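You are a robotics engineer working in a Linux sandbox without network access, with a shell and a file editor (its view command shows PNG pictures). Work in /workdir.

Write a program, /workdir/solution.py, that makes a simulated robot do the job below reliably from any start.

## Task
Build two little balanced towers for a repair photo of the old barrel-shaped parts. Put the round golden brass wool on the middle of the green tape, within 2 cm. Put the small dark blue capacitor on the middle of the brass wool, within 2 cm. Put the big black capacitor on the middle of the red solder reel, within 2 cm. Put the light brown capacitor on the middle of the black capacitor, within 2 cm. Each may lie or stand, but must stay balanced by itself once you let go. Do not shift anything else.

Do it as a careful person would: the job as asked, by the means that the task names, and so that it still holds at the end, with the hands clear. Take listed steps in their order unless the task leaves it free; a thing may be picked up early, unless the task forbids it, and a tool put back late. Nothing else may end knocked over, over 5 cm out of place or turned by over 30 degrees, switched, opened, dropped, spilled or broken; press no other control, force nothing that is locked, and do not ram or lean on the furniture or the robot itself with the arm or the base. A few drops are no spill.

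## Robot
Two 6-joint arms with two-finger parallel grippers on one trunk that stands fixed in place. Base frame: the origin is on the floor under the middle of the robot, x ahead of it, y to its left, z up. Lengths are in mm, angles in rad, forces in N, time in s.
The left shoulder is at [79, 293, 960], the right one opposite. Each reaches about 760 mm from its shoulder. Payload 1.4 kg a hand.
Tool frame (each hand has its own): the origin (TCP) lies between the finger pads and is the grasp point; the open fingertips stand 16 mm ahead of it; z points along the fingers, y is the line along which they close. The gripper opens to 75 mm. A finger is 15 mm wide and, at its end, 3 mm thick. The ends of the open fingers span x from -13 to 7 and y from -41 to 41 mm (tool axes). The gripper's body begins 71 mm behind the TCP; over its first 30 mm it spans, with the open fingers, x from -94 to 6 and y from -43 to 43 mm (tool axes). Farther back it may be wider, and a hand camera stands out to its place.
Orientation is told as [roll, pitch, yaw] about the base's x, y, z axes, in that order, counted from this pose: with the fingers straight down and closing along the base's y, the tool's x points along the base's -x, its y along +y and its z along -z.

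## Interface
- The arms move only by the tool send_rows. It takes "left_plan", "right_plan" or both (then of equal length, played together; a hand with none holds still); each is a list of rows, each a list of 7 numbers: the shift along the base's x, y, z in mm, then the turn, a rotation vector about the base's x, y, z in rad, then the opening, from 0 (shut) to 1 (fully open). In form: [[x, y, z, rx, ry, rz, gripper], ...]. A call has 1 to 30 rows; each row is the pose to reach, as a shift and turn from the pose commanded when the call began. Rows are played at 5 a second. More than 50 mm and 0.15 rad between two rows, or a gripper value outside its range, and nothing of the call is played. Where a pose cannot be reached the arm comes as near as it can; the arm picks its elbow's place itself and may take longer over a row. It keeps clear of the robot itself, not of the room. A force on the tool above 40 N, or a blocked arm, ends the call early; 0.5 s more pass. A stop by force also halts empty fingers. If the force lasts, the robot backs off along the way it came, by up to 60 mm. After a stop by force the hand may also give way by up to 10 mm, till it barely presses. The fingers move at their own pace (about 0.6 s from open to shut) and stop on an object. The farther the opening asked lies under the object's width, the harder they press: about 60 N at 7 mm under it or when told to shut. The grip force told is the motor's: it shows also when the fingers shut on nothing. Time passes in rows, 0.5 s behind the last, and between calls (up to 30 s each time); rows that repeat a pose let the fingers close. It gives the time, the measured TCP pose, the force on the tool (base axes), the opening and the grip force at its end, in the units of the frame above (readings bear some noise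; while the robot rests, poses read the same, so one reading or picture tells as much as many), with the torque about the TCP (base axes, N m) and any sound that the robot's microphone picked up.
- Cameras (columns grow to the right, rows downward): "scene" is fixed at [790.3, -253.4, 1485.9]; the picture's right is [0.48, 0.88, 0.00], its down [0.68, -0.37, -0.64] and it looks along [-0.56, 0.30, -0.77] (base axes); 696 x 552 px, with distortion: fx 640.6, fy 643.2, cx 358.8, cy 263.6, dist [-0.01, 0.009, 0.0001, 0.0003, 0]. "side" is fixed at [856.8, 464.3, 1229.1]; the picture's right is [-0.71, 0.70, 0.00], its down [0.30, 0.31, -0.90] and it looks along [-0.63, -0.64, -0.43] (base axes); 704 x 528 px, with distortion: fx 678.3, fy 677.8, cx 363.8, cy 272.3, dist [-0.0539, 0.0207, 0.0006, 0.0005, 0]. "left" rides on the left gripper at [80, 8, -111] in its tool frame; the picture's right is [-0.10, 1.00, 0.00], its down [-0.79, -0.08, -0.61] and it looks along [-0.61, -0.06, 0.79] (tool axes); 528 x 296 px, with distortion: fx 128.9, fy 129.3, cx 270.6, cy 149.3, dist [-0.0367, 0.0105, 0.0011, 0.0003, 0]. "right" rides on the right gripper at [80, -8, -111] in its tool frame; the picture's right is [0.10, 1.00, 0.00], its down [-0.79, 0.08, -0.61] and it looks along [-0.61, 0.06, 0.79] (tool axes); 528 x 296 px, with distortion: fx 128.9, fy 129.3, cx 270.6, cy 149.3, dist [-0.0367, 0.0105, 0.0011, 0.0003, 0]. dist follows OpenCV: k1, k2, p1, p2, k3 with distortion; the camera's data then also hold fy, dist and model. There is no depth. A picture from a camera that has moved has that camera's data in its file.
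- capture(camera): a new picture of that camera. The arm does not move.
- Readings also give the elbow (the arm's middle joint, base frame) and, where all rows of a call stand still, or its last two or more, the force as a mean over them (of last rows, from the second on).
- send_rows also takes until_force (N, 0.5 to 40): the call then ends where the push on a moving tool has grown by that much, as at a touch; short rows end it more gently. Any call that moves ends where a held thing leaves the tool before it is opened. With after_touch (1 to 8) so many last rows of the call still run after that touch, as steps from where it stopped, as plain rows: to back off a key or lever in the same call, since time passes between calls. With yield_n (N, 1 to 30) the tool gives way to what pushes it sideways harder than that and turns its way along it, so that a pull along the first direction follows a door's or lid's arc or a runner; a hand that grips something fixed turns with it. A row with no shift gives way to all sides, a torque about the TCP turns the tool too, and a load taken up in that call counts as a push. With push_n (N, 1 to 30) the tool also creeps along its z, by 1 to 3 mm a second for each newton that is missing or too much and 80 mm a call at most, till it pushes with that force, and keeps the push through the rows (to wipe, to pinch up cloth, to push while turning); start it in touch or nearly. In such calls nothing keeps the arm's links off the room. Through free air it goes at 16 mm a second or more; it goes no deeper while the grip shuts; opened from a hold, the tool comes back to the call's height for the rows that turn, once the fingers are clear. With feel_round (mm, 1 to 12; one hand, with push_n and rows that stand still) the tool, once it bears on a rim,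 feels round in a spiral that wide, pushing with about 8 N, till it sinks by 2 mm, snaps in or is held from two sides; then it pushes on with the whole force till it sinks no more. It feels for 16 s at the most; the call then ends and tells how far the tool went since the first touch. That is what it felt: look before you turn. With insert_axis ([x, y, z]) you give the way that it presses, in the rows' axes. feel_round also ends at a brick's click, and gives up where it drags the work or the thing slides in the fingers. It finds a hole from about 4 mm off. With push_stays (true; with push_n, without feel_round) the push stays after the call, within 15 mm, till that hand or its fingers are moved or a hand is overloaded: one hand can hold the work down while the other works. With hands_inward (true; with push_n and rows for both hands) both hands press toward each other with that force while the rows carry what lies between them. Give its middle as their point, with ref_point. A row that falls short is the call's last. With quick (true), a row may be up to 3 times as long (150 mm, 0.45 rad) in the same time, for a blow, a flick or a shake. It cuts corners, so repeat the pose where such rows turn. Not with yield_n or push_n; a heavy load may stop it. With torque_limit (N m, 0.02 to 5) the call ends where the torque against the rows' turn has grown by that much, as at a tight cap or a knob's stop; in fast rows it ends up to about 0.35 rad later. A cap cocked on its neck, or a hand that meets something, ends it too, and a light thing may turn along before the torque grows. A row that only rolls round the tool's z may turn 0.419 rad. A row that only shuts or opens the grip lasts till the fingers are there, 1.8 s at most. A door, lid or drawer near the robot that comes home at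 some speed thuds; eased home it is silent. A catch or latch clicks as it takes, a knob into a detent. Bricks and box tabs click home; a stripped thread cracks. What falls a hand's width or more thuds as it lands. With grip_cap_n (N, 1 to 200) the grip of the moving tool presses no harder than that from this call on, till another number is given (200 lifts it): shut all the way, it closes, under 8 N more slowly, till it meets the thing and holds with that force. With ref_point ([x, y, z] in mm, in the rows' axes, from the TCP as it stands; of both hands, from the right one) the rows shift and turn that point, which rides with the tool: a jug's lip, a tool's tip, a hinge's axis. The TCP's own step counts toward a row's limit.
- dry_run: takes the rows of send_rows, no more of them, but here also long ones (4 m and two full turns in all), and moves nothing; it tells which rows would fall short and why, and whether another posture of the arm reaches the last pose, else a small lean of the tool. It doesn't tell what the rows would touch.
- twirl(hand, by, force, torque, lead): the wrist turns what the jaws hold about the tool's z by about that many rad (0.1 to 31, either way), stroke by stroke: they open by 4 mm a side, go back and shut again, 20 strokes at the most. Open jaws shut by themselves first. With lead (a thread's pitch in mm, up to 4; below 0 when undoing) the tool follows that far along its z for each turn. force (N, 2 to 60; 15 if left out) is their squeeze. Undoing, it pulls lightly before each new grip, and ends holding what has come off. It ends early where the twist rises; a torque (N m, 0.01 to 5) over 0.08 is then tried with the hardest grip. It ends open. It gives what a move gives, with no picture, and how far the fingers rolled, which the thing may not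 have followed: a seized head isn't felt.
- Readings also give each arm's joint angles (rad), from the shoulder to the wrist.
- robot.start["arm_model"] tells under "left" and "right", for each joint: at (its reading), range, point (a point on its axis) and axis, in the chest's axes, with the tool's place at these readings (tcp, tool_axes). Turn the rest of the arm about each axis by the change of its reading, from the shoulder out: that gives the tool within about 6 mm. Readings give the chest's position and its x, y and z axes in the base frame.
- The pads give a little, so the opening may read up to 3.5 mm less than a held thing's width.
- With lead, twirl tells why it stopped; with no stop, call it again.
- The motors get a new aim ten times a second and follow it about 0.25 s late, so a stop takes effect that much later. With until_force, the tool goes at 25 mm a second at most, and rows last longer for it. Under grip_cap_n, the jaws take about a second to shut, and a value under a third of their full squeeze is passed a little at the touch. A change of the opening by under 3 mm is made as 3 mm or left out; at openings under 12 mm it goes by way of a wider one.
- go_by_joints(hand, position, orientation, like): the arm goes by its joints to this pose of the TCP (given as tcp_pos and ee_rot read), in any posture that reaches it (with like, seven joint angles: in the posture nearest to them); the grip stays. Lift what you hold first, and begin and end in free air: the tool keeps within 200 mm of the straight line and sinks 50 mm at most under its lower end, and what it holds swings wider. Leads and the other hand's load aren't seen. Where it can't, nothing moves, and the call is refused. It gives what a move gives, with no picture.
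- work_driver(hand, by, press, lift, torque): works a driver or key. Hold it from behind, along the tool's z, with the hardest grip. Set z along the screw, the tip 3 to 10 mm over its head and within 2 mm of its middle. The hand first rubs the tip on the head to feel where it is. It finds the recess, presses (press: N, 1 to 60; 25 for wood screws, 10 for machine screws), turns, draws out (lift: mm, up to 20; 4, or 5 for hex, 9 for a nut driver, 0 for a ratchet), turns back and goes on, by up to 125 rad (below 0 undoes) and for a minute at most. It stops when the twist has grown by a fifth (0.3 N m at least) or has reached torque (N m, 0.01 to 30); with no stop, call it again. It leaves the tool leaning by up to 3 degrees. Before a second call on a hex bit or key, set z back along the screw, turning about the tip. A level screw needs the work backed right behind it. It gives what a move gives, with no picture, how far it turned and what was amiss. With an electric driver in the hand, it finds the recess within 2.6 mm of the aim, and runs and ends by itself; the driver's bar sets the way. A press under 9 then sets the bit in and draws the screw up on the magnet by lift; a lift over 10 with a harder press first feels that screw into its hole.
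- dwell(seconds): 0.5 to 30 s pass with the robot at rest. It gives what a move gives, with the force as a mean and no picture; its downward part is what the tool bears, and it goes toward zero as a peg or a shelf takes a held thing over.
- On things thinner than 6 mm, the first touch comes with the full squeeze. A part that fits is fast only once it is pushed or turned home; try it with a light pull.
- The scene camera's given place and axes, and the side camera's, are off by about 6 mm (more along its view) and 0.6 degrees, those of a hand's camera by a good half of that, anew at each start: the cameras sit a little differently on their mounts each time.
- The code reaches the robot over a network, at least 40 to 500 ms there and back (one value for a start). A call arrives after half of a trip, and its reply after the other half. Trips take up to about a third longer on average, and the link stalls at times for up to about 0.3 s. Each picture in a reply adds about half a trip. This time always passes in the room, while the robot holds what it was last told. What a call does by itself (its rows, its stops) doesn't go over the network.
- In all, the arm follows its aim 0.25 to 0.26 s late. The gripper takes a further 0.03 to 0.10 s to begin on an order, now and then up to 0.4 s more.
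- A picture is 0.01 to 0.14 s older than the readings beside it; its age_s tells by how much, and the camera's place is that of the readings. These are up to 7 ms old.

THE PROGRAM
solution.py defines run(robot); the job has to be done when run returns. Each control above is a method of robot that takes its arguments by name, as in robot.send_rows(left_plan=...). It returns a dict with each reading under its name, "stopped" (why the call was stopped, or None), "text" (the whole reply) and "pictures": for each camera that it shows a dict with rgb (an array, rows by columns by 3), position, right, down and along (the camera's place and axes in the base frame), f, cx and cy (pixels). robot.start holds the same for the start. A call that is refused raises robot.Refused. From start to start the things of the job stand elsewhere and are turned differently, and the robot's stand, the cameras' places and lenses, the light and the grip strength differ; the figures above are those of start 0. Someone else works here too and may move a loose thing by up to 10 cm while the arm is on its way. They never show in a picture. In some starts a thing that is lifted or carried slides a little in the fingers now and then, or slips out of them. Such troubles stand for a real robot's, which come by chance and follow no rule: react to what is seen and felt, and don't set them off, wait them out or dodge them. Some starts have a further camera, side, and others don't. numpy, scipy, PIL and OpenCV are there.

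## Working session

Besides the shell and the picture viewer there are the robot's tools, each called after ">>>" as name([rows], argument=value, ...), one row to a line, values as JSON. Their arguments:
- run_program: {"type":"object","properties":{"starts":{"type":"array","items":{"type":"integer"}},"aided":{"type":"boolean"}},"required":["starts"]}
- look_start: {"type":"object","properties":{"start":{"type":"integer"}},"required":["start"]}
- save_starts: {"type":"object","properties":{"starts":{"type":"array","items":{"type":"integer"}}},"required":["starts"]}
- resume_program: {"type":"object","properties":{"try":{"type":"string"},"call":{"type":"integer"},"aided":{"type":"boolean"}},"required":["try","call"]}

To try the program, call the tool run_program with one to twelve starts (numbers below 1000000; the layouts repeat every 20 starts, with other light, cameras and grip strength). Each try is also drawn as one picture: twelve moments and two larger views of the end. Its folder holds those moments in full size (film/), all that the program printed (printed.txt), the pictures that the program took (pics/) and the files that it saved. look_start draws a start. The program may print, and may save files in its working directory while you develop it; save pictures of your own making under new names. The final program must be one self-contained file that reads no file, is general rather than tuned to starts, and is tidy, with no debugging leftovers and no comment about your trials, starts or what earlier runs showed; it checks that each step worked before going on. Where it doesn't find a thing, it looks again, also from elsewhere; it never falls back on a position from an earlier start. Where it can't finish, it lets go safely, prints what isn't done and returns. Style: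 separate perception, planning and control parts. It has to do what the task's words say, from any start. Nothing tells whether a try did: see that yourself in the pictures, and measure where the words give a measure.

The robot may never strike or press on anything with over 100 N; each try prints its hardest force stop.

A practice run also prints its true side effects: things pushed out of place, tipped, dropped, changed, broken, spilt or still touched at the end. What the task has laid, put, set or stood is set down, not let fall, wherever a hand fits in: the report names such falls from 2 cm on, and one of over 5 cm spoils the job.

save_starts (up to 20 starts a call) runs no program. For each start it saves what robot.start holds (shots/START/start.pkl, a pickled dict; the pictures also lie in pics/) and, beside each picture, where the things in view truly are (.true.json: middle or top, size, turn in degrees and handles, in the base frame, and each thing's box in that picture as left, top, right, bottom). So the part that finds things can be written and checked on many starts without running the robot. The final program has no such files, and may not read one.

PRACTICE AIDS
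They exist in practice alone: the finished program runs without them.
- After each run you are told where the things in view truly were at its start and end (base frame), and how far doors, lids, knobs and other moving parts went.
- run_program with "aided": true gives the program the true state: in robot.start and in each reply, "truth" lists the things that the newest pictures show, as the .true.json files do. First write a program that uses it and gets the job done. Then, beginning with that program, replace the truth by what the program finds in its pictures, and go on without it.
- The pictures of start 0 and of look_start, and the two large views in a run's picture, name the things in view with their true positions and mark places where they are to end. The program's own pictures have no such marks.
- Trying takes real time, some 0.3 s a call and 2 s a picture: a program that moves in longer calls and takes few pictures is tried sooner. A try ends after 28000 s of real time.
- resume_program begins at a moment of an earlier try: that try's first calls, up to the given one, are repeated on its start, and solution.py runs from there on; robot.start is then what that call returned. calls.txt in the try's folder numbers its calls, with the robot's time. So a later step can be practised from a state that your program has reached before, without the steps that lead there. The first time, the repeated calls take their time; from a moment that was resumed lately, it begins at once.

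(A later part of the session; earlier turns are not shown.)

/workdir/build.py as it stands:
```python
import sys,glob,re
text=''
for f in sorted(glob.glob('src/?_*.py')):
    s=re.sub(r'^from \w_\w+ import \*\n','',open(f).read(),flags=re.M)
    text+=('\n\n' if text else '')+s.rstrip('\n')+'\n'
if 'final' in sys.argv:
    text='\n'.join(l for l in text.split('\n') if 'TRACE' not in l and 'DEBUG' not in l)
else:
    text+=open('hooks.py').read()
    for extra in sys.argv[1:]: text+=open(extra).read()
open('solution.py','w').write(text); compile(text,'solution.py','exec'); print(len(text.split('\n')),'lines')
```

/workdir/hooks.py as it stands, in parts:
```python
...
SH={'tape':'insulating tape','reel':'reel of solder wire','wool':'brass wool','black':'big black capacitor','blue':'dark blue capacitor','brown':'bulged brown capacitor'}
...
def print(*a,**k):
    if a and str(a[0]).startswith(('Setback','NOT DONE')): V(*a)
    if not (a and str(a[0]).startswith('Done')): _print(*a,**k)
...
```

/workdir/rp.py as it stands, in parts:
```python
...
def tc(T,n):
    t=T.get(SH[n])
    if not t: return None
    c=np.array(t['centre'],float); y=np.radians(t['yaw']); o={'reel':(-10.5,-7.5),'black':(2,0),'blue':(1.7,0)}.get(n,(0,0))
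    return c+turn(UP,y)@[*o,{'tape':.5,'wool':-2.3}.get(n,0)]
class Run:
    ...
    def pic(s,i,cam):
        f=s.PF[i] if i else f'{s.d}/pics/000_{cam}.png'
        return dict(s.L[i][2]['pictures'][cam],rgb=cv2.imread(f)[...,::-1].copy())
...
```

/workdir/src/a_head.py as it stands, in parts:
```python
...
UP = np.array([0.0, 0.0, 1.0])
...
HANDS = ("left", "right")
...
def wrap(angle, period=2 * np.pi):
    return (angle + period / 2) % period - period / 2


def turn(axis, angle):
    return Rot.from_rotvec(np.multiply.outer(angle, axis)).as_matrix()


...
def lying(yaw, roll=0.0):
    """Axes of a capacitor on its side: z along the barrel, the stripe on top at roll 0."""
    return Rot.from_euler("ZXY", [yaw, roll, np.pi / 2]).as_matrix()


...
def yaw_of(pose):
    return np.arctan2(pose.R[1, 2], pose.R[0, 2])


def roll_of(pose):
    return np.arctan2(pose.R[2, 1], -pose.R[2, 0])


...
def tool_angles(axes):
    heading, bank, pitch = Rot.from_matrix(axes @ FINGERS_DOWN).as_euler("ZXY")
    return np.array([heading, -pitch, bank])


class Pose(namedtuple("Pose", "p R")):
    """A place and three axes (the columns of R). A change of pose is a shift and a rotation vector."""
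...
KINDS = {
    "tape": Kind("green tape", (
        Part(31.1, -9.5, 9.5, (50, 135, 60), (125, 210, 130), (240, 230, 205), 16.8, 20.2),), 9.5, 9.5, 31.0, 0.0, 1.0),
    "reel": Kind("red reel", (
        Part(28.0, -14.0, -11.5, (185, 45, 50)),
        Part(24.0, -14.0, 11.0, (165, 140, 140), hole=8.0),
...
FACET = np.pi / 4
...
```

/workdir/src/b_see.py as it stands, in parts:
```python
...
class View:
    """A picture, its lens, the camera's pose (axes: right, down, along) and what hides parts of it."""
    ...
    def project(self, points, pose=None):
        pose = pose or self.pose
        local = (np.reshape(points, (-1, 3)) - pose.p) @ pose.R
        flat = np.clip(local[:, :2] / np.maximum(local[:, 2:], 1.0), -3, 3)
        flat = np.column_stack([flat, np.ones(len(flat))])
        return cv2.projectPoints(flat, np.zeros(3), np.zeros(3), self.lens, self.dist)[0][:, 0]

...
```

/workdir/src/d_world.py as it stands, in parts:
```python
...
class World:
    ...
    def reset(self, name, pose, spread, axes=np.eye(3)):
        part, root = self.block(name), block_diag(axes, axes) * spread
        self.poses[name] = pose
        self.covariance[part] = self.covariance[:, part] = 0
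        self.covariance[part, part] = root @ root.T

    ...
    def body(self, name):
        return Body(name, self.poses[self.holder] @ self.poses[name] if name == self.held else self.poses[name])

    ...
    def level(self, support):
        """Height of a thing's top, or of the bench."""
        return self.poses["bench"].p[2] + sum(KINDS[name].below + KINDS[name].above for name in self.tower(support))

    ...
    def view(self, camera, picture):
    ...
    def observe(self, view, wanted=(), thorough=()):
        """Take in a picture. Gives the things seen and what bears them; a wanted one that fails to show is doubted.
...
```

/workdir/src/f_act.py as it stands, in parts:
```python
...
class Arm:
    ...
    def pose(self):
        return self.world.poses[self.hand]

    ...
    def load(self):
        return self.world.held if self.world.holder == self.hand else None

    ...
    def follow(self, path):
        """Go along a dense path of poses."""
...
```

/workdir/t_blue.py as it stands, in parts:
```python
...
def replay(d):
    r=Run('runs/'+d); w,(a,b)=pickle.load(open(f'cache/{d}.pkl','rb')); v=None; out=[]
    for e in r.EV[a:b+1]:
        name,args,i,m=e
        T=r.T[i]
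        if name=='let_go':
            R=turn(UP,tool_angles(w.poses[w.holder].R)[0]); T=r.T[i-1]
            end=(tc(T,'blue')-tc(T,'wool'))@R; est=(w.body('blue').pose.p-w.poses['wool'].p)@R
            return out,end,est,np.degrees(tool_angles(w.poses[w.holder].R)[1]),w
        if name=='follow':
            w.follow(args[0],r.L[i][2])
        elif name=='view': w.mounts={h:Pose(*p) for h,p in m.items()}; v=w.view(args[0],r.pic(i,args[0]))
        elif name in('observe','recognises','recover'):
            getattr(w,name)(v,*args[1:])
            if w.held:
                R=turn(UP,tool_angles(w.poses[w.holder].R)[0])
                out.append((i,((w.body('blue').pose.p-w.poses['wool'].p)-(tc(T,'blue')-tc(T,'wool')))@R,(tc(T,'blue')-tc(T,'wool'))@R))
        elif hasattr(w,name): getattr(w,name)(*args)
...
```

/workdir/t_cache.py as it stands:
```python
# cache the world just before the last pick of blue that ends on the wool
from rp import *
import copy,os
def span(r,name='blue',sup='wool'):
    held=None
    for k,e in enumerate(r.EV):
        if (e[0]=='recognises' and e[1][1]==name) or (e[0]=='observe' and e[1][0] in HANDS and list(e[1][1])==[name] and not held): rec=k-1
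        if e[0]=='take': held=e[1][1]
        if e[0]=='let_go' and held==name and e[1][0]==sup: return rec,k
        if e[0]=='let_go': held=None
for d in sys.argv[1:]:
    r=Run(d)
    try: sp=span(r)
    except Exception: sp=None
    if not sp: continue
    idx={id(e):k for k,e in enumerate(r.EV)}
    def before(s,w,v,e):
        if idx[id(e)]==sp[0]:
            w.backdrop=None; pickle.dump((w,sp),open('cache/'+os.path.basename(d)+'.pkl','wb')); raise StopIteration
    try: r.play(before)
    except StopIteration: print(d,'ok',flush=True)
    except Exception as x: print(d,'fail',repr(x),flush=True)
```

>>> run_program(starts=[40,41,42,43,44,45,46,47,48,49,50,55], aided=true)

```text
start 40: the program ran to its end; ended at 133 s after 73 calls; force stops 0; side effects: none; picture: runs/030_start40/film.png
truly, at the start (base frame, mm): brass wool middle [407.0, -119.0, 794.0], turned -109.0 degrees; insulating tape middle [498.0, -146.0, 789.0], turned 173.0 degrees; dark blue capacitor middle [461.0, 140.0, 788.0], turned 165.0 degrees; big black capacitor middle [396.0, 77.0, 791.0], turned 25.0 degrees; reel of solder wire middle [510.0, -25.0, 794.0], turned 8.0 degrees; bulged brown capacitor middle [514.0, 119.0, 789.0], turned 108.0 degrees; green penlight cell middle [640.0, 80.0, 787.0], turned -66.0 degrees; test socket switch middle [370.0, -750.0, 690.0], turned to 12.0 degrees (shut -12.0, open 12.0); pliers middle [647.0, 261.0, 788.0], turned -106.0 degrees; white penlight cell middle [648.0, 18.0, 787.0], turned -138.0 degrees; spare cord plug middle [525.0, -754.0, 787.0], turned -90.0 degrees; brass spring middle [407.0, -852.0, 805.0], turned 118.0 degrees
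truly, at the end (base frame, mm): brass wool middle [496.0, -149.0, 813.0], turned -120.0 degrees; insulating tape middle [498.0, -146.0, 789.0], turned 173.0 degrees; dark blue capacitor middle [497.0, -150.0, 836.0], turned 131.0 degrees; big black capacitor middle [396.0, 77.0, 791.0], turned 25.0 degrees; reel of solder wire middle [510.0, -25.0, 794.0], turned 8.0 degrees; bulged brown capacitor middle [514.0, 119.0, 789.0], turned 108.0 degrees; dusting brush middle [637.0, 490.0, 788.0], turned -89.0 degrees
truly, parts that move: test socket switch turns from -12 (shut) to 12 (open) degrees: 12 at the start, 12 to 12 on the way, 12 at the end; soldering station switch turns from -12 (shut) to 12 (open) degrees: -12 at the start, -12 to -12 on the way, -12 at the end; desk fan speed dial turns from 0 (shut) to 120 (open) degrees: 0 at the start, 0 to 0 on the way, 0 at the end; flux remover spray trigger turns from 0 (shut) to 20 (open) degrees: -0 at the start, -0 to -0 on the way, -0 at the end

start 41: the program ran to its end; ended at 167 s after 81 calls; force stops 0; side effects: none; picture: runs/030_start41/film.png
truly, at the start (base frame, mm): brass wool middle [512.0, -114.0, 794.0], turned -55.0 degrees; insulating tape middle [478.0, 3.0, 789.0], turned 26.0 degrees; dark blue capacitor middle [315.0, -26.0, 788.0], turned -61.0 degrees; big black capacitor middle [326.0, 73.0, 791.0], turned 178.0 degrees; reel of solder wire middle [418.0, 121.0, 794.0], turned 56.0 degrees; bulged brown capacitor middle [334.0, -127.0, 789.0], turned 95.0 degrees; green penlight cell middle [590.0, 30.0, 787.0], turned -66.0 degrees; pliers middle [597.0, 211.0, 788.0], turned -106.0 degrees; white penlight cell middle [598.0, -32.0, 787.0], turned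 -138.0 degrees; cement resistor middle [600.0, -320.0, 784.0], turned -20.0 degrees; flux brush middle [685.0, 200.0, 788.0], turned -77.0 degrees; cross screwdriver middle [675.0, -15.0, 795.0], turned -107.0 degrees; soldering iron cord middle [663.0, -471.0, 786.0]; test socket switch middle [320.0, -800.0, 690.0], turned to 12.0 degrees (shut -12.0, open 12.0); spare cord plug middle [475.0, -804.0, 787.0], turned -90.0 degrees
truly, at the end (base frame, mm): brass wool middle [474.0, 1.0, 813.0], turned -35.0 degrees; insulating tape middle [478.0, 3.0, 789.0], turned 26.0 degrees; dark blue capacitor middle [471.0, 4.0, 836.0], turned -41.0 degrees; big black capacitor middle [326.0, 73.0, 791.0], turned 178.0 degrees; reel of solder wire middle [418.0, 121.0, 794.0], turned 56.0 degrees; bulged brown capacitor middle [334.0, -127.0, 789.0], turned 95.0 degrees; dusting brush middle [587.0, 440.0, 788.0], turned -89.0 degrees; sponge middle [560.0, 640.0, 796.0]; pliers middle [597.0, 211.0, 788.0], turned -106.0 degrees
truly, parts that move: test socket switch turns from -12 (shut) to 12 (open) degrees: 12 at the start, 12 to 12 on the way, 12 at the end; soldering station switch turns from -12 (shut) to 12 (open) degrees: -12 at the start, -12 to -12 on the way, -12 at the end; desk fan speed dial turns from 0 (shut) to 120 (open) degrees: 0 at the start, 0 to 0 on the way, 0 at the end; desk fan vanes turns from 0 (shut) to 180 (open) degrees: 0 at the start, 0 to 0 on the way, 0 at the end
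Setback: the brass wool does not lie as it did.
   recover wool scene True [ 504.2 -167.5  792.5] None roll -115 true [ 502.  -174.   791.7]

start 42: the program ran to its end; ended at 116 s after 69 calls; force stops 0; side effects: none; picture: runs/030_start42/film.png
truly, at the start (base frame, mm): brass wool middle [446.0, -199.0, 794.0], turned -176.0 degrees; insulating tape middle [560.0, -183.0, 789.0], turned -94.0 degrees; dark blue capacitor middle [540.0, 80.0, 788.0], turned 51.0 degrees; big black capacitor middle [512.0, 147.0, 791.0], turned 12.0 degrees; reel of solder wire middle [590.0, 166.0, 794.0], turned 173.0 degrees; bulged brown capacitor middle [417.0, 167.0, 789.0], turned 169.0 degrees; green penlight cell middle [690.0, 80.0, 787.0], turned -66.0 degrees; white penlight cell middle [698.0, 18.0, 787.0], turned -138.0 degrees; pliers middle [697.0, 261.0, 788.0], turned -106.0 degrees
truly, at the end (base frame, mm): brass wool middle [558.0, -185.0, 813.0], turned -177.0 degrees; insulating tape middle [560.0, -183.0, 789.0], turned -94.0 degrees; dark blue capacitor middle [558.0, -186.0, 836.0], turned 9.0 degrees; big black capacitor middle [512.0, 147.0, 791.0], turned 12.0 degrees; reel of solder wire middle [590.0, 166.0, 794.0], turned 173.0 degrees; bulged brown capacitor middle [417.0, 167.0, 789.0], turned 169.0 degrees
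truly, parts that move: soldering station switch turns from -12 (shut) to 12 (open) degrees: -12 at the start, -12 to -12 on the way, -12 at the end; temperature dial turns from -120 (shut) to 120 (open) degrees: -120 at the start, -120 to -120 on the way, -120 at the end; desk fan speed dial turns from 0 (shut) to 120 (open) degrees: 0 at the start, 0 to 0 on the way, 0 at the end

start 43: the program ran to its end; ended at 113 s after 75 calls; force stops 0; side effects: none; picture: runs/030_start43/film.png
truly, at the start (base frame, mm): brass wool middle [476.0, -113.0, 794.0], turned -115.0 degrees; insulating tape middle [506.0, -23.0, 789.0], turned -44.0 degrees; dark blue capacitor middle [453.0, 177.0, 788.0], turned 31.0 degrees; big black capacitor middle [405.0, 46.0, 791.0], turned -5.0 degrees; reel of solder wire middle [558.0, 155.0, 794.0], turned 83.0 degrees; bulged brown capacitor middle [397.0, 117.0, 789.0], turned 59.0 degrees; test socket switch middle [370.0, -700.0, 690.0], turned to 12.0 degrees (shut -12.0, open 12.0); spare cord plug middle [525.0, -704.0, 787.0], turned -90.0 degrees; brass spring middle [407.0, -802.0, 805.0], turned 118.0 degrees; rosin stick middle [436.0, -799.0, 808.0], turned -92.0 degrees; green penlight cell middle [640.0, 130.0, 787.0], turned -66.0 degrees; black parts tin middle [442.0, -801.0, 791.0], turned -90.0 degrees; white penlight cell middle [648.0, 68.0, 787.0], turned -138.0 degrees; pliers middle [647.0, 311.0, 788.0], turned -106.0 degrees
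truly, at the end (base frame, mm): brass wool middle [504.0, -24.0, 813.0], turned -104.0 degrees; insulating tape middle [506.0, -23.0, 789.0], turned -44.0 degrees; dark blue capacitor middle [501.0, -22.0, 836.0], turned -40.0 degrees; big black capacitor middle [405.0, 46.0, 791.0], turned -5.0 degrees; reel of solder wire middle [558.0, 155.0, 794.0], turned 83.0 degrees; bulged brown capacitor middle [397.0, 117.0, 789.0], turned 59.0 degrees; test socket switch middle [370.0, -700.0, 690.0], turned to 12.0 degrees (shut -12.0, open 12.0); spare cord plug middle [525.0, -704.0, 787.0], turned -90.0 degrees; brass spring middle [407.0, -802.0, 805.0], turned 118.0 degrees; dusting brush middle [637.0, 540.0, 788.0], turned -89.0 degrees; rosin stick middle [436.0, -799.0, 808.0], turned -92.0 degrees; pliers middle [647.0, 311.0, 788.0], turned -106.0 degrees
truly, parts that move: test socket switch turns from -12 (shut) to 12 (open) degrees: 12 at the start, 12 to 12 on the way, 12 at the end; soldering station switch turns from -12 (shut) to 12 (open) degrees: -12 at the start, -12 to -12 on the way, -12 at the end; desk fan speed dial turns from 0 (shut) to 120 (open) degrees: 0 at the start, 0 to 0 on the way, 0 at the end

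start 44: the program ran to its end; ended at 151 s after 81 calls; force stops 0; side effects: none; picture: runs/030_start44/film.png
truly, at the start (base frame, mm): brass wool middle [487.0, -172.0, 794.0], turned -3.0 degrees; insulating tape middle [615.0, -135.0, 789.0], turned -30.0 degrees; dark blue capacitor middle [534.0, -104.0, 788.0], turned 21.0 degrees; big black capacitor middle [426.0, 158.0, 791.0], turned 63.0 degrees; reel of solder wire middle [562.0, 162.0, 794.0], turned -144.0 degrees; bulged brown capacitor middle [456.0, 84.0, 789.0], turned 103.0 degrees; green penlight cell middle [690.0, 80.0, 787.0], turned -66.0 degrees; test socket switch middle [420.0, -750.0, 690.0], turned to 12.0 degrees (shut -12.0, open 12.0); white penlight cell middle [698.0, 18.0, 787.0], turned -138.0 degrees
truly, at the end (base frame, mm): brass wool middle [617.0, -138.0, 813.0], turned 6.0 degrees; insulating tape middle [616.0, -136.0, 789.0], turned -30.0 degrees; dark blue capacitor middle [616.0, -140.0, 836.0], turned 20.0 degrees; big black capacitor middle [426.0, 158.0, 791.0], turned 63.0 degrees; reel of solder wire middle [562.0, 162.0, 794.0], turned -144.0 degrees; bulged brown capacitor middle [456.0, 84.0, 789.0], turned 103.0 degrees
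truly, parts that move: test socket switch turns from -12 (shut) to 12 (open) degrees: 12 at the start, 12 to 12 on the way, 12 at the end; soldering station switch turns from -12 (shut) to 12 (open) degrees: -12 at the start, -12 to -12 on the way, -12 at the end; flux remover spray trigger turns from 0 (shut) to 20 (open) degrees: -0 at the start, -0 to -0 on the way, -0 at the end
Setback: the brass wool does not lie as it did.
   recover wool scene True [ 456.2 -122.2  793.7] None roll 148 true [ 454.  -125.   791.7]

start 45: the program ran to its end; ended at 123 s after 78 calls; force stops 0; side effects: none; picture: runs/030_start45/film.png
truly, at the start (base frame, mm): brass wool middle [335.0, -189.0, 794.0], turned 134.0 degrees; insulating tape middle [487.0, -28.0, 789.0], turned -77.0 degrees; dark blue capacitor middle [395.0, 72.0, 788.0], turned -67.0 degrees; big black capacitor middle [388.0, 187.0, 791.0], turned -60.0 degrees; reel of solder wire middle [468.0, 72.0, 794.0], turned -83.0 degrees; bulged brown capacitor middle [310.0, -32.0, 789.0], turned 80.0 degrees; pliers middle [597.0, 261.0, 788.0], turned -106.0 degrees; green penlight cell middle [590.0, 80.0, 787.0], turned -66.0 degrees; white penlight cell middle [598.0, 18.0, 787.0], turned -138.0 degrees; green timing board middle [630.0, -160.0, 785.0], turned -90.0 degrees; cement resistor middle [600.0, -270.0, 784.0], turned -20.0 degrees; flux brush middle [685.0, 250.0, 788.0], turned -77.0 degrees; cross screwdriver middle [675.0, 35.0, 795.0], turned -107.0 degrees; dusting brush middle [587.0, 490.0, 788.0], turned -89.0 degrees
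truly, at the end (base frame, mm): brass wool middle [485.0, -30.0, 813.0], turned 155.0 degrees; insulating tape middle [487.0, -28.0, 789.0], turned -77.0 degrees; dark blue capacitor middle [485.0, -27.0, 836.0], turned -40.0 degrees; big black capacitor middle [388.0, 187.0, 791.0], turned -60.0 degrees; reel of solder wire middle [468.0, 72.0, 794.0], turned -83.0 degrees; bulged brown capacitor middle [310.0, -32.0, 789.0], turned 80.0 degrees; dusting brush middle [587.0, 490.0, 788.0], turned -89.0 degrees; pliers middle [597.0, 261.0, 788.0], turned -106.0 degrees; cement resistor middle [600.0, -270.0, 784.0], turned -20.0 degrees; spare cord plug middle [475.0, -754.0, 787.0], turned -90.0 degrees; sponge middle [560.0, 690.0, 796.0]; soldering iron cord middle [663.0, -421.0, 786.0]
truly, parts that move: desk fan speed dial turns from 0 (shut) to 120 (open) degrees: 0 at the start, 0 to 0 on the way, 0 at the end; flux remover spray trigger turns from 0 (shut) to 20 (open) degrees: -0 at the start, -0 to -0 on the way, -0 at the end
Setback: the brass wool does not lie as it did.
   recover wool scene True [ 368.1 -243.9  791.5] None roll 119 true [ 366.  -243.   791.7]

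start 46: the program ran to its end; ended at 176 s after 86 calls; force stops 0; side effects: none; picture: runs/030_start46/film.png
truly, at the start (base frame, mm): brass wool middle [505.0, -189.0, 794.0], turned 87.0 degrees; insulating tape middle [598.0, -92.0, 789.0], turned -90.0 degrees; dark blue capacitor middle [512.0, -26.0, 788.0], turned -79.0 degrees; big black capacitor middle [570.0, 98.0, 791.0], turned 166.0 degrees; reel of solder wire middle [573.0, -1.0, 794.0], turned -93.0 degrees; bulged brown capacitor middle [502.0, -91.0, 789.0], turned -146.0 degrees; pliers middle [697.0, 211.0, 788.0], turned -106.0 degrees; green penlight cell middle [690.0, 30.0, 787.0], turned -66.0 degrees
truly, at the end (base frame, mm): brass wool middle [596.0, -93.0, 813.0], turned 78.0 degrees; insulating tape middle [598.0, -92.0, 789.0], turned -90.0 degrees; dark blue capacitor middle [598.0, -94.0, 836.0], turned -160.0 degrees; big black capacitor middle [570.0, 98.0, 791.0], turned 166.0 degrees; reel of solder wire middle [573.0, -1.0, 794.0], turned -93.0 degrees; bulged brown capacitor middle [502.0, -91.0, 789.0], turned -146.0 degrees
truly, parts that move: temperature dial turns from -120 (shut) to 120 (open) degrees: -120 at the start, -120 to -120 on the way, -120 at the end; soldering station switch turns from -12 (shut) to 12 (open) degrees: -12 at the start, -12 to -12 on the way, -12 at the end; desk fan speed dial turns from 0 (shut) to 120 (open) degrees: 0 at the start, 0 to 0 on the way, 0 at the end; flux remover spray trigger turns from 0 (shut) to 20 (open) degrees: -0 at the start, -0 to -0 on the way, -0 at the end
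   recover wool right False
Setback: the brass wool does not show where it was.
   recover wool scene True [ 600.1 -212.2  793.3] None roll 142 true [ 598.  -214.   791.7]

start 47: the program ran to its end; ended at 137 s after 74 calls; force stops 0; side effects: none; picture: runs/030_start47/film.png
truly, at the start (base frame, mm): brass wool middle [444.0, -186.0, 794.0], turned -20.0 degrees; insulating tape middle [539.0, -57.0, 789.0], turned -84.0 degrees; dark blue capacitor middle [567.0, -129.0, 788.0], turned -99.0 degrees; big black capacitor middle [504.0, 24.0, 791.0], turned 106.0 degrees; reel of solder wire middle [582.0, 58.0, 794.0], turned -2.0 degrees; bulged brown capacitor middle [448.0, -114.0, 789.0], turned -62.0 degrees; cement resistor middle [700.0, -270.0, 784.0], turned -20.0 degrees; green penlight cell middle [690.0, 80.0, 787.0], turned -66.0 degrees; green timing board middle [730.0, -160.0, 785.0], turned -90.0 degrees; white penlight cell middle [698.0, 18.0, 787.0], turned -138.0 degrees
truly, at the end (base frame, mm): brass wool middle [542.0, -55.0, 813.0], turned -10.0 degrees; insulating tape middle [539.0, -57.0, 789.0], turned -84.0 degrees; dark blue capacitor middle [541.0, -56.0, 836.0], turned -151.0 degrees; big black capacitor middle [504.0, 24.0, 791.0], turned 106.0 degrees; reel of solder wire middle [582.0, 58.0, 794.0], turned -2.0 degrees; bulged brown capacitor middle [448.0, -114.0, 789.0], turned -62.0 degrees
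truly, parts that move: desk fan speed dial turns from 0 (shut) to 120 (open) degrees: 0 at the start, 0 to 0 on the way, 0 at the end; soldering station switch turns from -12 (shut) to 12 (open) degrees: -12 at the start, -12 to -12 on the way, -12 at the end; temperature dial turns from -120 (shut) to 120 (open) degrees: -120 at the start, -120 to -120 on the way, -120 at the end; flux remover spray trigger turns from 0 (shut) to 20 (open) degrees: -0 at the start, -0 to -0 on the way, -0 at the end

start 48: the program ran to its end; ended at 131 s after 72 calls; force stops 0; side effects: none; picture: runs/030_start48/film.png
truly, at the start (base frame, mm): brass wool middle [425.0, -102.0, 794.0], turned -144.0 degrees; insulating tape middle [462.0, -202.0, 789.0], turned -23.0 degrees; dark blue capacitor middle [507.0, 75.0, 788.0], turned -28.0 degrees; big black capacitor middle [489.0, 152.0, 791.0], turned -112.0 degrees; reel of solder wire middle [540.0, -26.0, 794.0], turned -102.0 degrees; bulged brown capacitor middle [426.0, -38.0, 789.0], turned -8.0 degrees; white penlight cell middle [648.0, -32.0, 787.0], turned -138.0 degrees; green penlight cell middle [640.0, 30.0, 787.0], turned -66.0 degrees; pliers middle [647.0, 211.0, 788.0], turned -106.0 degrees; green timing board middle [680.0, -210.0, 785.0], turned -90.0 degrees; cement resistor middle [650.0, -320.0, 784.0], turned -20.0 degrees
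truly, at the end (base frame, mm): brass wool middle [458.0, -204.0, 813.0], turned -165.0 degrees; insulating tape middle [462.0, -202.0, 789.0], turned -23.0 degrees; dark blue capacitor middle [459.0, -206.0, 836.0], turned -49.0 degrees; big black capacitor middle [489.0, 152.0, 791.0], turned -112.0 degrees; reel of solder wire middle [540.0, -26.0, 794.0], turned -102.0 degrees; bulged brown capacitor middle [426.0, -38.0, 789.0], turned -8.0 degrees; dusting brush middle [637.0, 440.0, 788.0], turned -89.0 degrees; sponge middle [610.0, 640.0, 796.0]
truly, parts that move: desk fan speed dial turns from 0 (shut) to 120 (open) degrees: 0 at the start, 0 to 0 on the way, 0 at the end

start 49: the program ran to its end; ended at 133 s after 77 calls; force stops 0; side effects: none; picture: runs/030_start49/film.png
truly, at the start (base frame, mm): brass wool middle [469.0, -185.0, 794.0], turned -54.0 degrees; insulating tape middle [513.0, -61.0, 789.0], turned -92.0 degrees; dark blue capacitor middle [489.0, 126.0, 788.0], turned 136.0 degrees; big black capacitor middle [465.0, 180.0, 791.0], turned 5.0 degrees; reel of solder wire middle [541.0, 49.0, 794.0], turned -69.0 degrees; bulged brown capacitor middle [379.0, 159.0, 789.0], turned -84.0 degrees; pliers middle [647.0, 261.0, 788.0], turned -106.0 degrees; green penlight cell middle [640.0, 80.0, 787.0], turned -66.0 degrees; white penlight cell middle [648.0, 18.0, 787.0], turned -138.0 degrees; flux brush middle [735.0, 250.0, 788.0], turned -77.0 degrees; dusting brush middle [637.0, 490.0, 788.0], turned -89.0 degrees
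truly, at the end (base frame, mm): brass wool middle [515.0, -60.0, 813.0], turned -42.0 degrees; insulating tape middle [513.0, -61.0, 789.0], turned -92.0 degrees; dark blue capacitor middle [514.0, -60.0, 836.0], turned 139.0 degrees; big black capacitor middle [465.0, 180.0, 791.0], turned 5.0 degrees; reel of solder wire middle [541.0, 49.0, 794.0], turned -69.0 degrees; bulged brown capacitor middle [379.0, 159.0, 789.0], turned -84.0 degrees; dusting brush middle [637.0, 490.0, 788.0], turned -89.0 degrees
truly, parts that move: soldering station switch turns from -12 (shut) to 12 (open) degrees: -12 at the start, -12 to -12 on the way, -12 at the end; desk fan speed dial turns from 0 (shut) to 120 (open) degrees: 0 at the start, 0 to 0 on the way, 0 at the end

start 50: the program ran to its end; ended at 109 s after 74 calls; force stops 0; side effects: none; picture: runs/030_start50/film.png
truly, at the start (base frame, mm): brass wool middle [446.0, -247.0, 794.0], turned 83.0 degrees; insulating tape middle [586.0, -163.0, 789.0], turned 117.0 degrees; dark blue capacitor middle [504.0, -71.0, 788.0], turned 172.0 degrees; big black capacitor middle [570.0, 72.0, 791.0], turned -143.0 degrees; reel of solder wire middle [602.0, 0.0, 794.0], turned -90.0 degrees; bulged brown capacitor middle [466.0, 91.0, 789.0], turned 22.0 degrees
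truly, at the end (base frame, mm): brass wool middle [588.0, -162.0, 813.0], turned 82.0 degrees; insulating tape middle [586.0, -163.0, 789.0], turned 117.0 degrees; dark blue capacitor middle [590.0, -164.0, 836.0], turned -170.0 degrees; big black capacitor middle [570.0, 72.0, 791.0], turned -143.0 degrees; reel of solder wire middle [602.0, 0.0, 794.0], turned -90.0 degrees; bulged brown capacitor middle [466.0, 91.0, 789.0], turned 22.0 degrees
truly, parts that move: flux remover spray trigger turns from 0 (shut) to 20 (open) degrees: -0 at the start, -0 to -0 on the way, -0 at the end; soldering station switch turns from -12 (shut) to 12 (open) degrees: -12 at the start, -12 to -12 on the way, -12 at the end

start 55: the program ran to its end; ended at 148 s after 78 calls; force stops 0; side effects: none; picture: runs/030_start55/film.png
truly, at the start (base frame, mm): brass wool middle [513.0, -159.0, 794.0], turned 93.0 degrees; insulating tape middle [558.0, -70.0, 789.0], turned 123.0 degrees; dark blue capacitor middle [390.0, 115.0, 788.0], turned 67.0 degrees; big black capacitor middle [406.0, -68.0, 791.0], turned -43.0 degrees; reel of solder wire middle [550.0, 117.0, 794.0], turned 95.0 degrees; bulged brown capacitor middle [421.0, 8.0, 789.0], turned -118.0 degrees; green penlight cell middle [640.0, 80.0, 787.0], turned -66.0 degrees; test socket switch middle [370.0, -750.0, 690.0], turned to 12.0 degrees (shut -12.0, open 12.0); white penlight cell middle [648.0, 18.0, 787.0], turned -138.0 degrees; pliers middle [647.0, 261.0, 788.0], turned -106.0 degrees; spare cord plug middle [525.0, -754.0, 787.0], turned -90.0 degrees; brass spring middle [407.0, -852.0, 805.0], turned 118.0 degrees
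truly, at the end (base frame, mm): brass wool middle [560.0, -69.0, 813.0], turned 93.0 degrees; insulating tape middle [558.0, -70.0, 789.0], turned 123.0 degrees; dark blue capacitor middle [555.0, -73.0, 836.0], turned 31.0 degrees; big black capacitor middle [406.0, -68.0, 791.0], turned -43.0 degrees; reel of solder wire middle [550.0, 117.0, 794.0], turned 95.0 degrees; bulged brown capacitor middle [421.0, 8.0, 789.0], turned -118.0 degrees; dusting brush middle [637.0, 490.0, 788.0], turned -89.0 degrees
truly, parts that move: test socket switch turns from -12 (shut) to 12 (open) degrees: 12 at the start, 12 to 12 on the way, 12 at the end; soldering station switch turns from -12 (shut) to 12 (open) degrees: -12 at the start, -12 to -12 on the way, -12 at the end; temperature dial turns from -120 (shut) to 120 (open) degrees: -120 at the start, -120 to -120 on the way, -120 at the end; flux remover spray trigger turns from 0 (shut) to 20 (open) degrees: -0 at the start, -0 to -0 on the way, -0 at the end
```

```bash
cd /workdir; python3 build.py final; cat > t_fx.py <<'E'
# crops of the fixed cameras' pictures just before blue is lowered
from rp import *
ims=[]
for d in sorted(glob.glob(sys.argv[1])):
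    r=Run(d); held=None; last={}
    for e in r.EV:
        if e[0]=='take': held=e[1][1]
        if e[0]=='let_go': held=None
        if e[0]=='view' and held=='blue' and e[1][0] in('scene','side'): last[e[1][0]]=e[2]
    for cam in('scene','side'):
        if cam not in last: continue
        i=last[cam]; v=View(cam,r.pic(i,cam)); c=v.project(tc(r.T[i],'blue'))[0].round().astype(int)
        im=cv2.copyMakeBorder(v.rgb,60,60,60,60,0)[c[1]+20:c[1]+100,c[0]+20:c[0]+100]
        im=cv2.resize((255*(im/255.)**.7).astype(np.uint8),None,fx=3.5,fy=3.5,interpolation=cv2.INTER_CUBIC); cv2.putText(im,d[-2:]+cam,(5,20),0,0.6,(255,255,0),2); ims.append(im)
while len(ims)%5: ims.append(ims[0]*0)
cv2.imwrite('v/m.png',np.vstack([np.hstack(ims[i:i+5]) for i in range(0,len(ims),5)])[...,::-1])
E
python3 t_fx.py 'runs/030_*'; grep -h "let go blue" runs/030_*/verb.txt
```

```text
1646 lines
   let go blue est [6.6 0.6 2.8] true [-0.3  0.1  0.3] tilt 0 held [-4.1  0.  13.2] call 68
   let go blue est [-4.5  0.2 -4.6] true [-2.5  0.3  0.3] tilt 0 held [-6.   0.  13.3] call 78
   let go blue est [-1.8 -0.5  0. ] true [ 1.5 -1.   0.3] tilt 0 held [-3.5  0.  13.8] call 66
   let go blue est [-2.9 -0.5 -3.5] true [-1.9 -0.4  0.3] tilt 0 held [-2.9  0.  12.6] call 72
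   let go blue est [-0.9 -0.8 -1.5] true [ 0.1 -1.5  0.3] tilt 0 held [-0.9  0.  14. ] call 77
   let go blue est [ 0.7  1.2 -1.3] true [-0.2  2.3  0.3] tilt 0 held [-2.3  0.  11.7] call 74
   let go blue est [-0.  -0.6  0.1] true [-0.1 -1.6  0.3] tilt 0 held [-0.8  0.  13.9] call 83
   let go blue est [ 0.  -0.1 -1.2] true [-3.1 -0.4  0.3] tilt 0 held [-1.   0.  12.6] call 70
   let go blue est [ 0.2 -1.2  0.8] true [ 3.9 -0.5  0.3] tilt 0 held [-1.9  0.  13.3] call 67
   let go blue est [-3.4 -1.6  0.5] true [-2.5 -0.6  0.3] tilt 0 held [-1.4  0.  12.6] call 74
   let go blue est [-1.6 -0.7  1.3] true [-0.1 -2.3  0.3] tilt 0 held [ 0.   0.  11.5] call 71
   let go blue est [-1.  -0.7 -3.6] true [-4.6 -0.8  0.3] tilt 0 held [-1.2  0.  14.6] call 74
```

View /workdir/v/m.png

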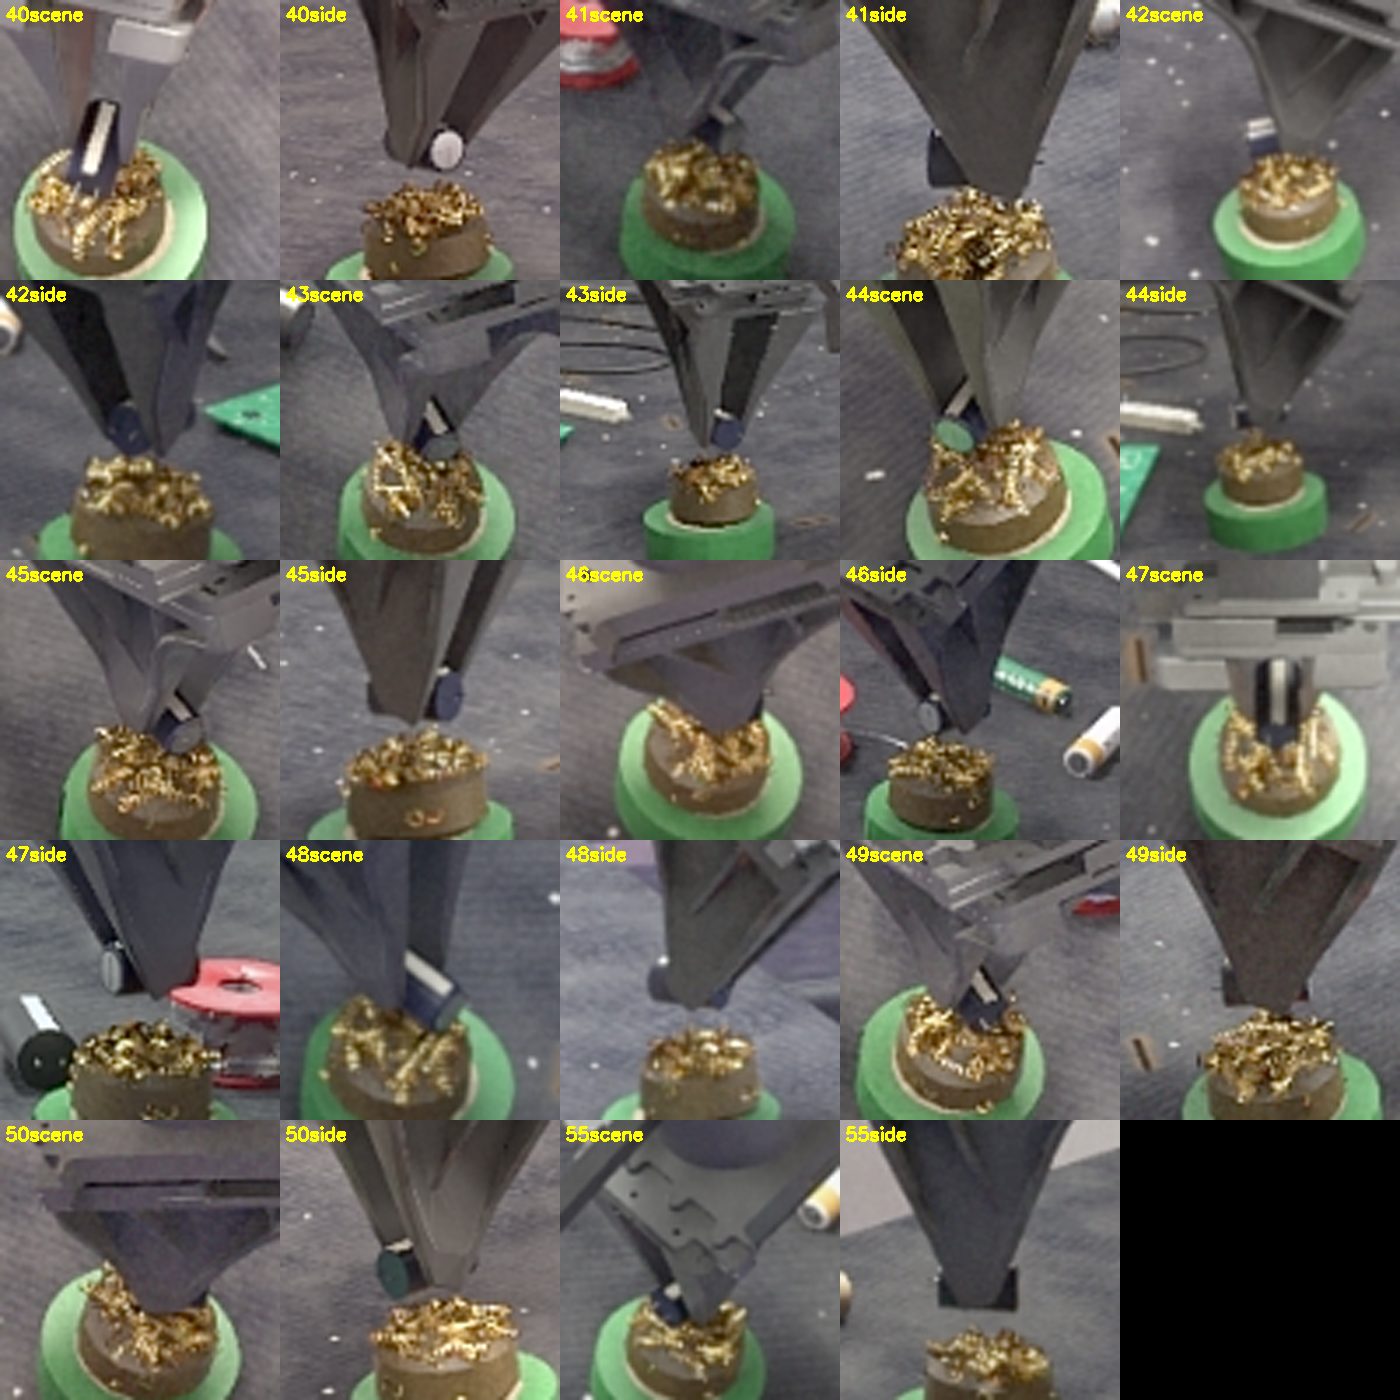

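```bash
cd /workdir; export OMP_NUM_THREADS=1 OPENBLAS_NUM_THREADS=1; ls -d runs/030_* | xargs -n 6 -P 2 python3 t_cache.py 2>&1 | grep -v ok; cat > t_split.py <<'E'
# the same replay with all things pinned at their true places gives the true hand pose
from rp import *
import os
def replay(d,pin):
    r=Run('runs/'+d); w,(a,b)=pickle.load(open(f'cache/{d}.pkl','rb')); v=None; out={}
    def pinall(T):
        w.reset('bench',Pose(780*UP,np.eye(3)),np.zeros(6))
        for n in list(w.supports):
            if tc(T,n) is None: continue
            p=tc(T,n); p[2]=w.level(w.supports[n])+KINDS[n].below
            w.reset(n,Pose(p,lying(np.radians(T[SH[n]]['yaw']),FACET*round(roll_of(w.poses[n])/FACET)) if KINDS[n].length and abs(wrap(yaw_of(w.poses[n])-np.radians(T[SH[n]]['yaw'])))<1 else w.poses[n].R),[.5,.5,.3,.01,.01,.02])
    for e in r.EV[a:b+1]:
        name,args,i,m=e; T=r.T[i]
        if name=='let_go': return out
        if name=='take':
            T=r.T[i-1]; R=turn(UP,tool_angles(w.poses[args[0]].R)[0]); out['lean']=np.degrees(tool_angles(w.poses[args[0]].R)[1])
            out['take']=(w.poses['blue'].p-w.poses[args[0]].p)@R
        if name=='follow': w.follow(args[0],r.L[i][2])
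        elif name=='view':
            w.mounts={h:Pose(*p) for h,p in m.items()}; v=w.view(args[0],r.pic(i,args[0]))
        elif name in('observe','recognises','recover'):
            if pin: pinall(T); w.observe(v)
            else: getattr(w,name)(v,*args[1:])
            if w.held and v.camera in HANDS:
                R=turn(UP,tool_angles(w.poses[w.holder].R)[0]); h=w.poses[w.holder].p
                out.setdefault('wool',[]).append((w.poses['wool'].p-h)@R); out.setdefault('held',[]).append(((tc(T,'blue') if pin else w.body('blue').pose.p)-h)@R)
        elif hasattr(w,name) and not (pin and name=='loosen'): getattr(w,name)(*args)
for d in sys.argv[1:]:
    d=os.path.basename(d).replace('.pkl','')
    try: e,t=replay(d,0),replay(d,1)
    except Exception as x: print(d,'fail',repr(x)); continue
    print('%-12s lean %3.0f take err'%(d,e['lean']),e['take']-t['take'],'held err',e['held'][-2]-t['held'][-2],'wool err',e['wool'][-2]-t['wool'][-2],e['wool'][-1]-t['wool'][-1],flush=True)
E
time (ls cache/0[23]*.pkl cache/01[46]*.pkl | xargs -n 8 -P 2 python3 t_split.py > o1.txt 2>&1); sort o1.txt
```

```text
014_start14  lean  19 take err [ 0.9 -0.2  0.3] held err [ 0.8 -0.2  0.1] wool err [ 0.9 -0.8 -1.3] [ 0.9 -0.9 -1.3]
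014_start15  lean  24 take err [-3.7 -0.1  2.1] held err [-3.4  0.1  0.7] wool err [-2.9  0.2  1.2] [-2.8 -0.   1.8]
014_start16  lean  14 take err [-1.1 -0.4  1.1] held err [-1.4 -0.5  2.5] wool err [ 1.2 -1.1 -0.1] [ 1.3 -1.1 -0.5]
014_start17  lean  30 take err [-0.4 -0.2  0.1] held err [ 2.  -0.9 -0.2] wool err [ 1.5  0.1 -0.6] [ 2.   0.3 -0.9]
014_start18  lean  16 take err [ 0.3 -0.2 -0.4] held err [-2.1 -0.3 -0.6] wool err [ 1.8 -0.  -2.4] [ 2.1  0.  -2.3]
014_start19  lean  19 take err [ 0.7 -0.1 -0.9] held err [ 4.3 -0.6 -1. ] wool err [ 3.3 -0.7 -3.8] [ 3.4 -0.5 -3.8]
014_start2   lean  34 take err [-2.2  0.2  1.2] held err [-2.4  1.2  0.7] wool err [-0.9 -0.5  0.5] [-4.2 -0.3  0.5]
016_start20  lean  40 take err [ 1.8  1.9 -0.2] held err [-1.   0.   0.9] wool err [-0.1  0.2  0.1] [-3.5 -0.6  0.4]
016_start22  lean  41 take err [-1.1 -0.1  0.4] held err [-5.6 -0.4  1.4] wool err [ 0.1 -0.6  0.2] [ 0.4 -0.5 -0.1]
016_start25  lean  25 take err [0.3 0.3 0.4] held err [-1.  -1.2 -0.4] wool err [ 1.2 -0.1 -0.5] [ 1.2 -0.1 -0.7]
016_start26  lean  35 take err [ 1.4  1.2 -0.2] held err [-0.7  0.3  1.6] wool err [-0.  -1.5 -0.4] [-0.3 -1.4 -0.3]
021_start20  lean  41 take err [ 3.1  0.1 -0.9] held err [ 1.6  0.  -0.8] wool err [ 0.6 -0.2  0.3] [ 0.2 -0.2  0.1]
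021_start33  lean  20 take err [ 0.9  0.  -0.4] held err [-0.5 -0.1  1.5] wool err [ 0.4 -0.8 -0.2] [ 0.4 -0.9 -0.1]
021_start34  lean  31 take err [ 2.4  0.  -1.5] held err [ 1.9  0.4 -1.1] wool err [-0.6 -0.1 -0.5] [-3.1  0.3  0. ]
025_start33  lean  20 take err [0.2 0.3 0.2] held err [1.2 1.  1.4] wool err [ 0.6 -0.  -0.1] [ 0.7 -0.4 -0.3]
025_start35  lean  25 take err [-0.   0.1 -0.8] held err [-1.3  0.2 -0.1] wool err [-1.7  0.5  0.8] [-1.5  0.   0.9]
025_start36  lean  15 take err [ 1.2  0.1 -0.2] held err [ 1.6 -0.5  0.2] wool err [ 2.  -0.8 -0.8] [ 2.  -0.7 -0.7]
025_start37  lean  31 take err [-2.8 -0.4  1.4] held err [-3.2  0.   1.7] wool err [-2. -1.  1.] [-2.9 -0.9  1. ]
030_start40  lean  40 take err [ 2.4  0.2 -0.8] held err [ 1.8 -0.2  3.4] wool err [-3.5  0.5  1.1] [-4.5 -0.2  0.7]
030_start41  lean  20 take err [-0.9 -0.2  0.2] held err [ 0.4 -0.7 -1. ] wool err [-0.2 -0.3  0. ] [ 0.3 -0.2 -0.1]
030_start42  lean  35 take err [-2.   0.3  1.3] held err [-0.2  0.2 -1.8] wool err [ 2.3 -0.4 -1.7] [ 2.6 -0.4 -1.8]
030_start43  lean  25 take err [ 0.5  0.  -0.2] held err [ 1.  -0.5 -0.2] wool err [-0.4 -0.3  0.2] [-0.2 -0.4  0. ]
030_start44  lean  35 take err [2.6 5.2 0. ] held err [ 0.4 -0.1  1.1] wool err [-0.8 -0.5  0.4] [-0.7 -0.6  0.1]
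030_start45  lean  26 take err [ 0.3  0.2 -0. ] held err [ 0.5 -0.2  0.1] wool err [-0.4  0.1  0.4] [-0.4  0.1  0.4]
030_start46  lean  36 take err [ 1.7  0.4 -0.2] held err [0.2 0.1 1.6] wool err [-1.2 -1.2  1. ] [-0.5 -1.3  0.9]
030_start47  lean  30 take err [ 2.1  0.1 -1.1] held err [ 0.2 -1.1  2.8] wool err [-2.  -0.7  3.1] [-4.4 -0.4  3.5]
030_start48  lean  45 take err [-0.2 -0.1 -0.3] held err [-2.9 -0.4 -0.2] wool err [ 0.3  0.1 -0.7] [ 0.5  0.2 -0.8]
030_start49  lean  30 take err [-0.   0.4  0.3] held err [-0.7  0.7  0.9] wool err [-0.   0.1  0.2] [ 0.9 -0.1 -0.6]
030_start50  lean  24 take err [ 2.4  0.1 -1.2] held err [-1.3  0.6  1.1] wool err [-0.3 -0.2 -0.1] [-0.6 -0.4  0. ]
030_start55  lean  25 take err [-0.3  0.2 -0.3] held err [-0.2  0.9 -0.3] wool err [-4.3  0.2  1.7] [-4.5  0.6  2.2]
real	3m14.060s
user	6m14.938s
sys	0m4.466s
```

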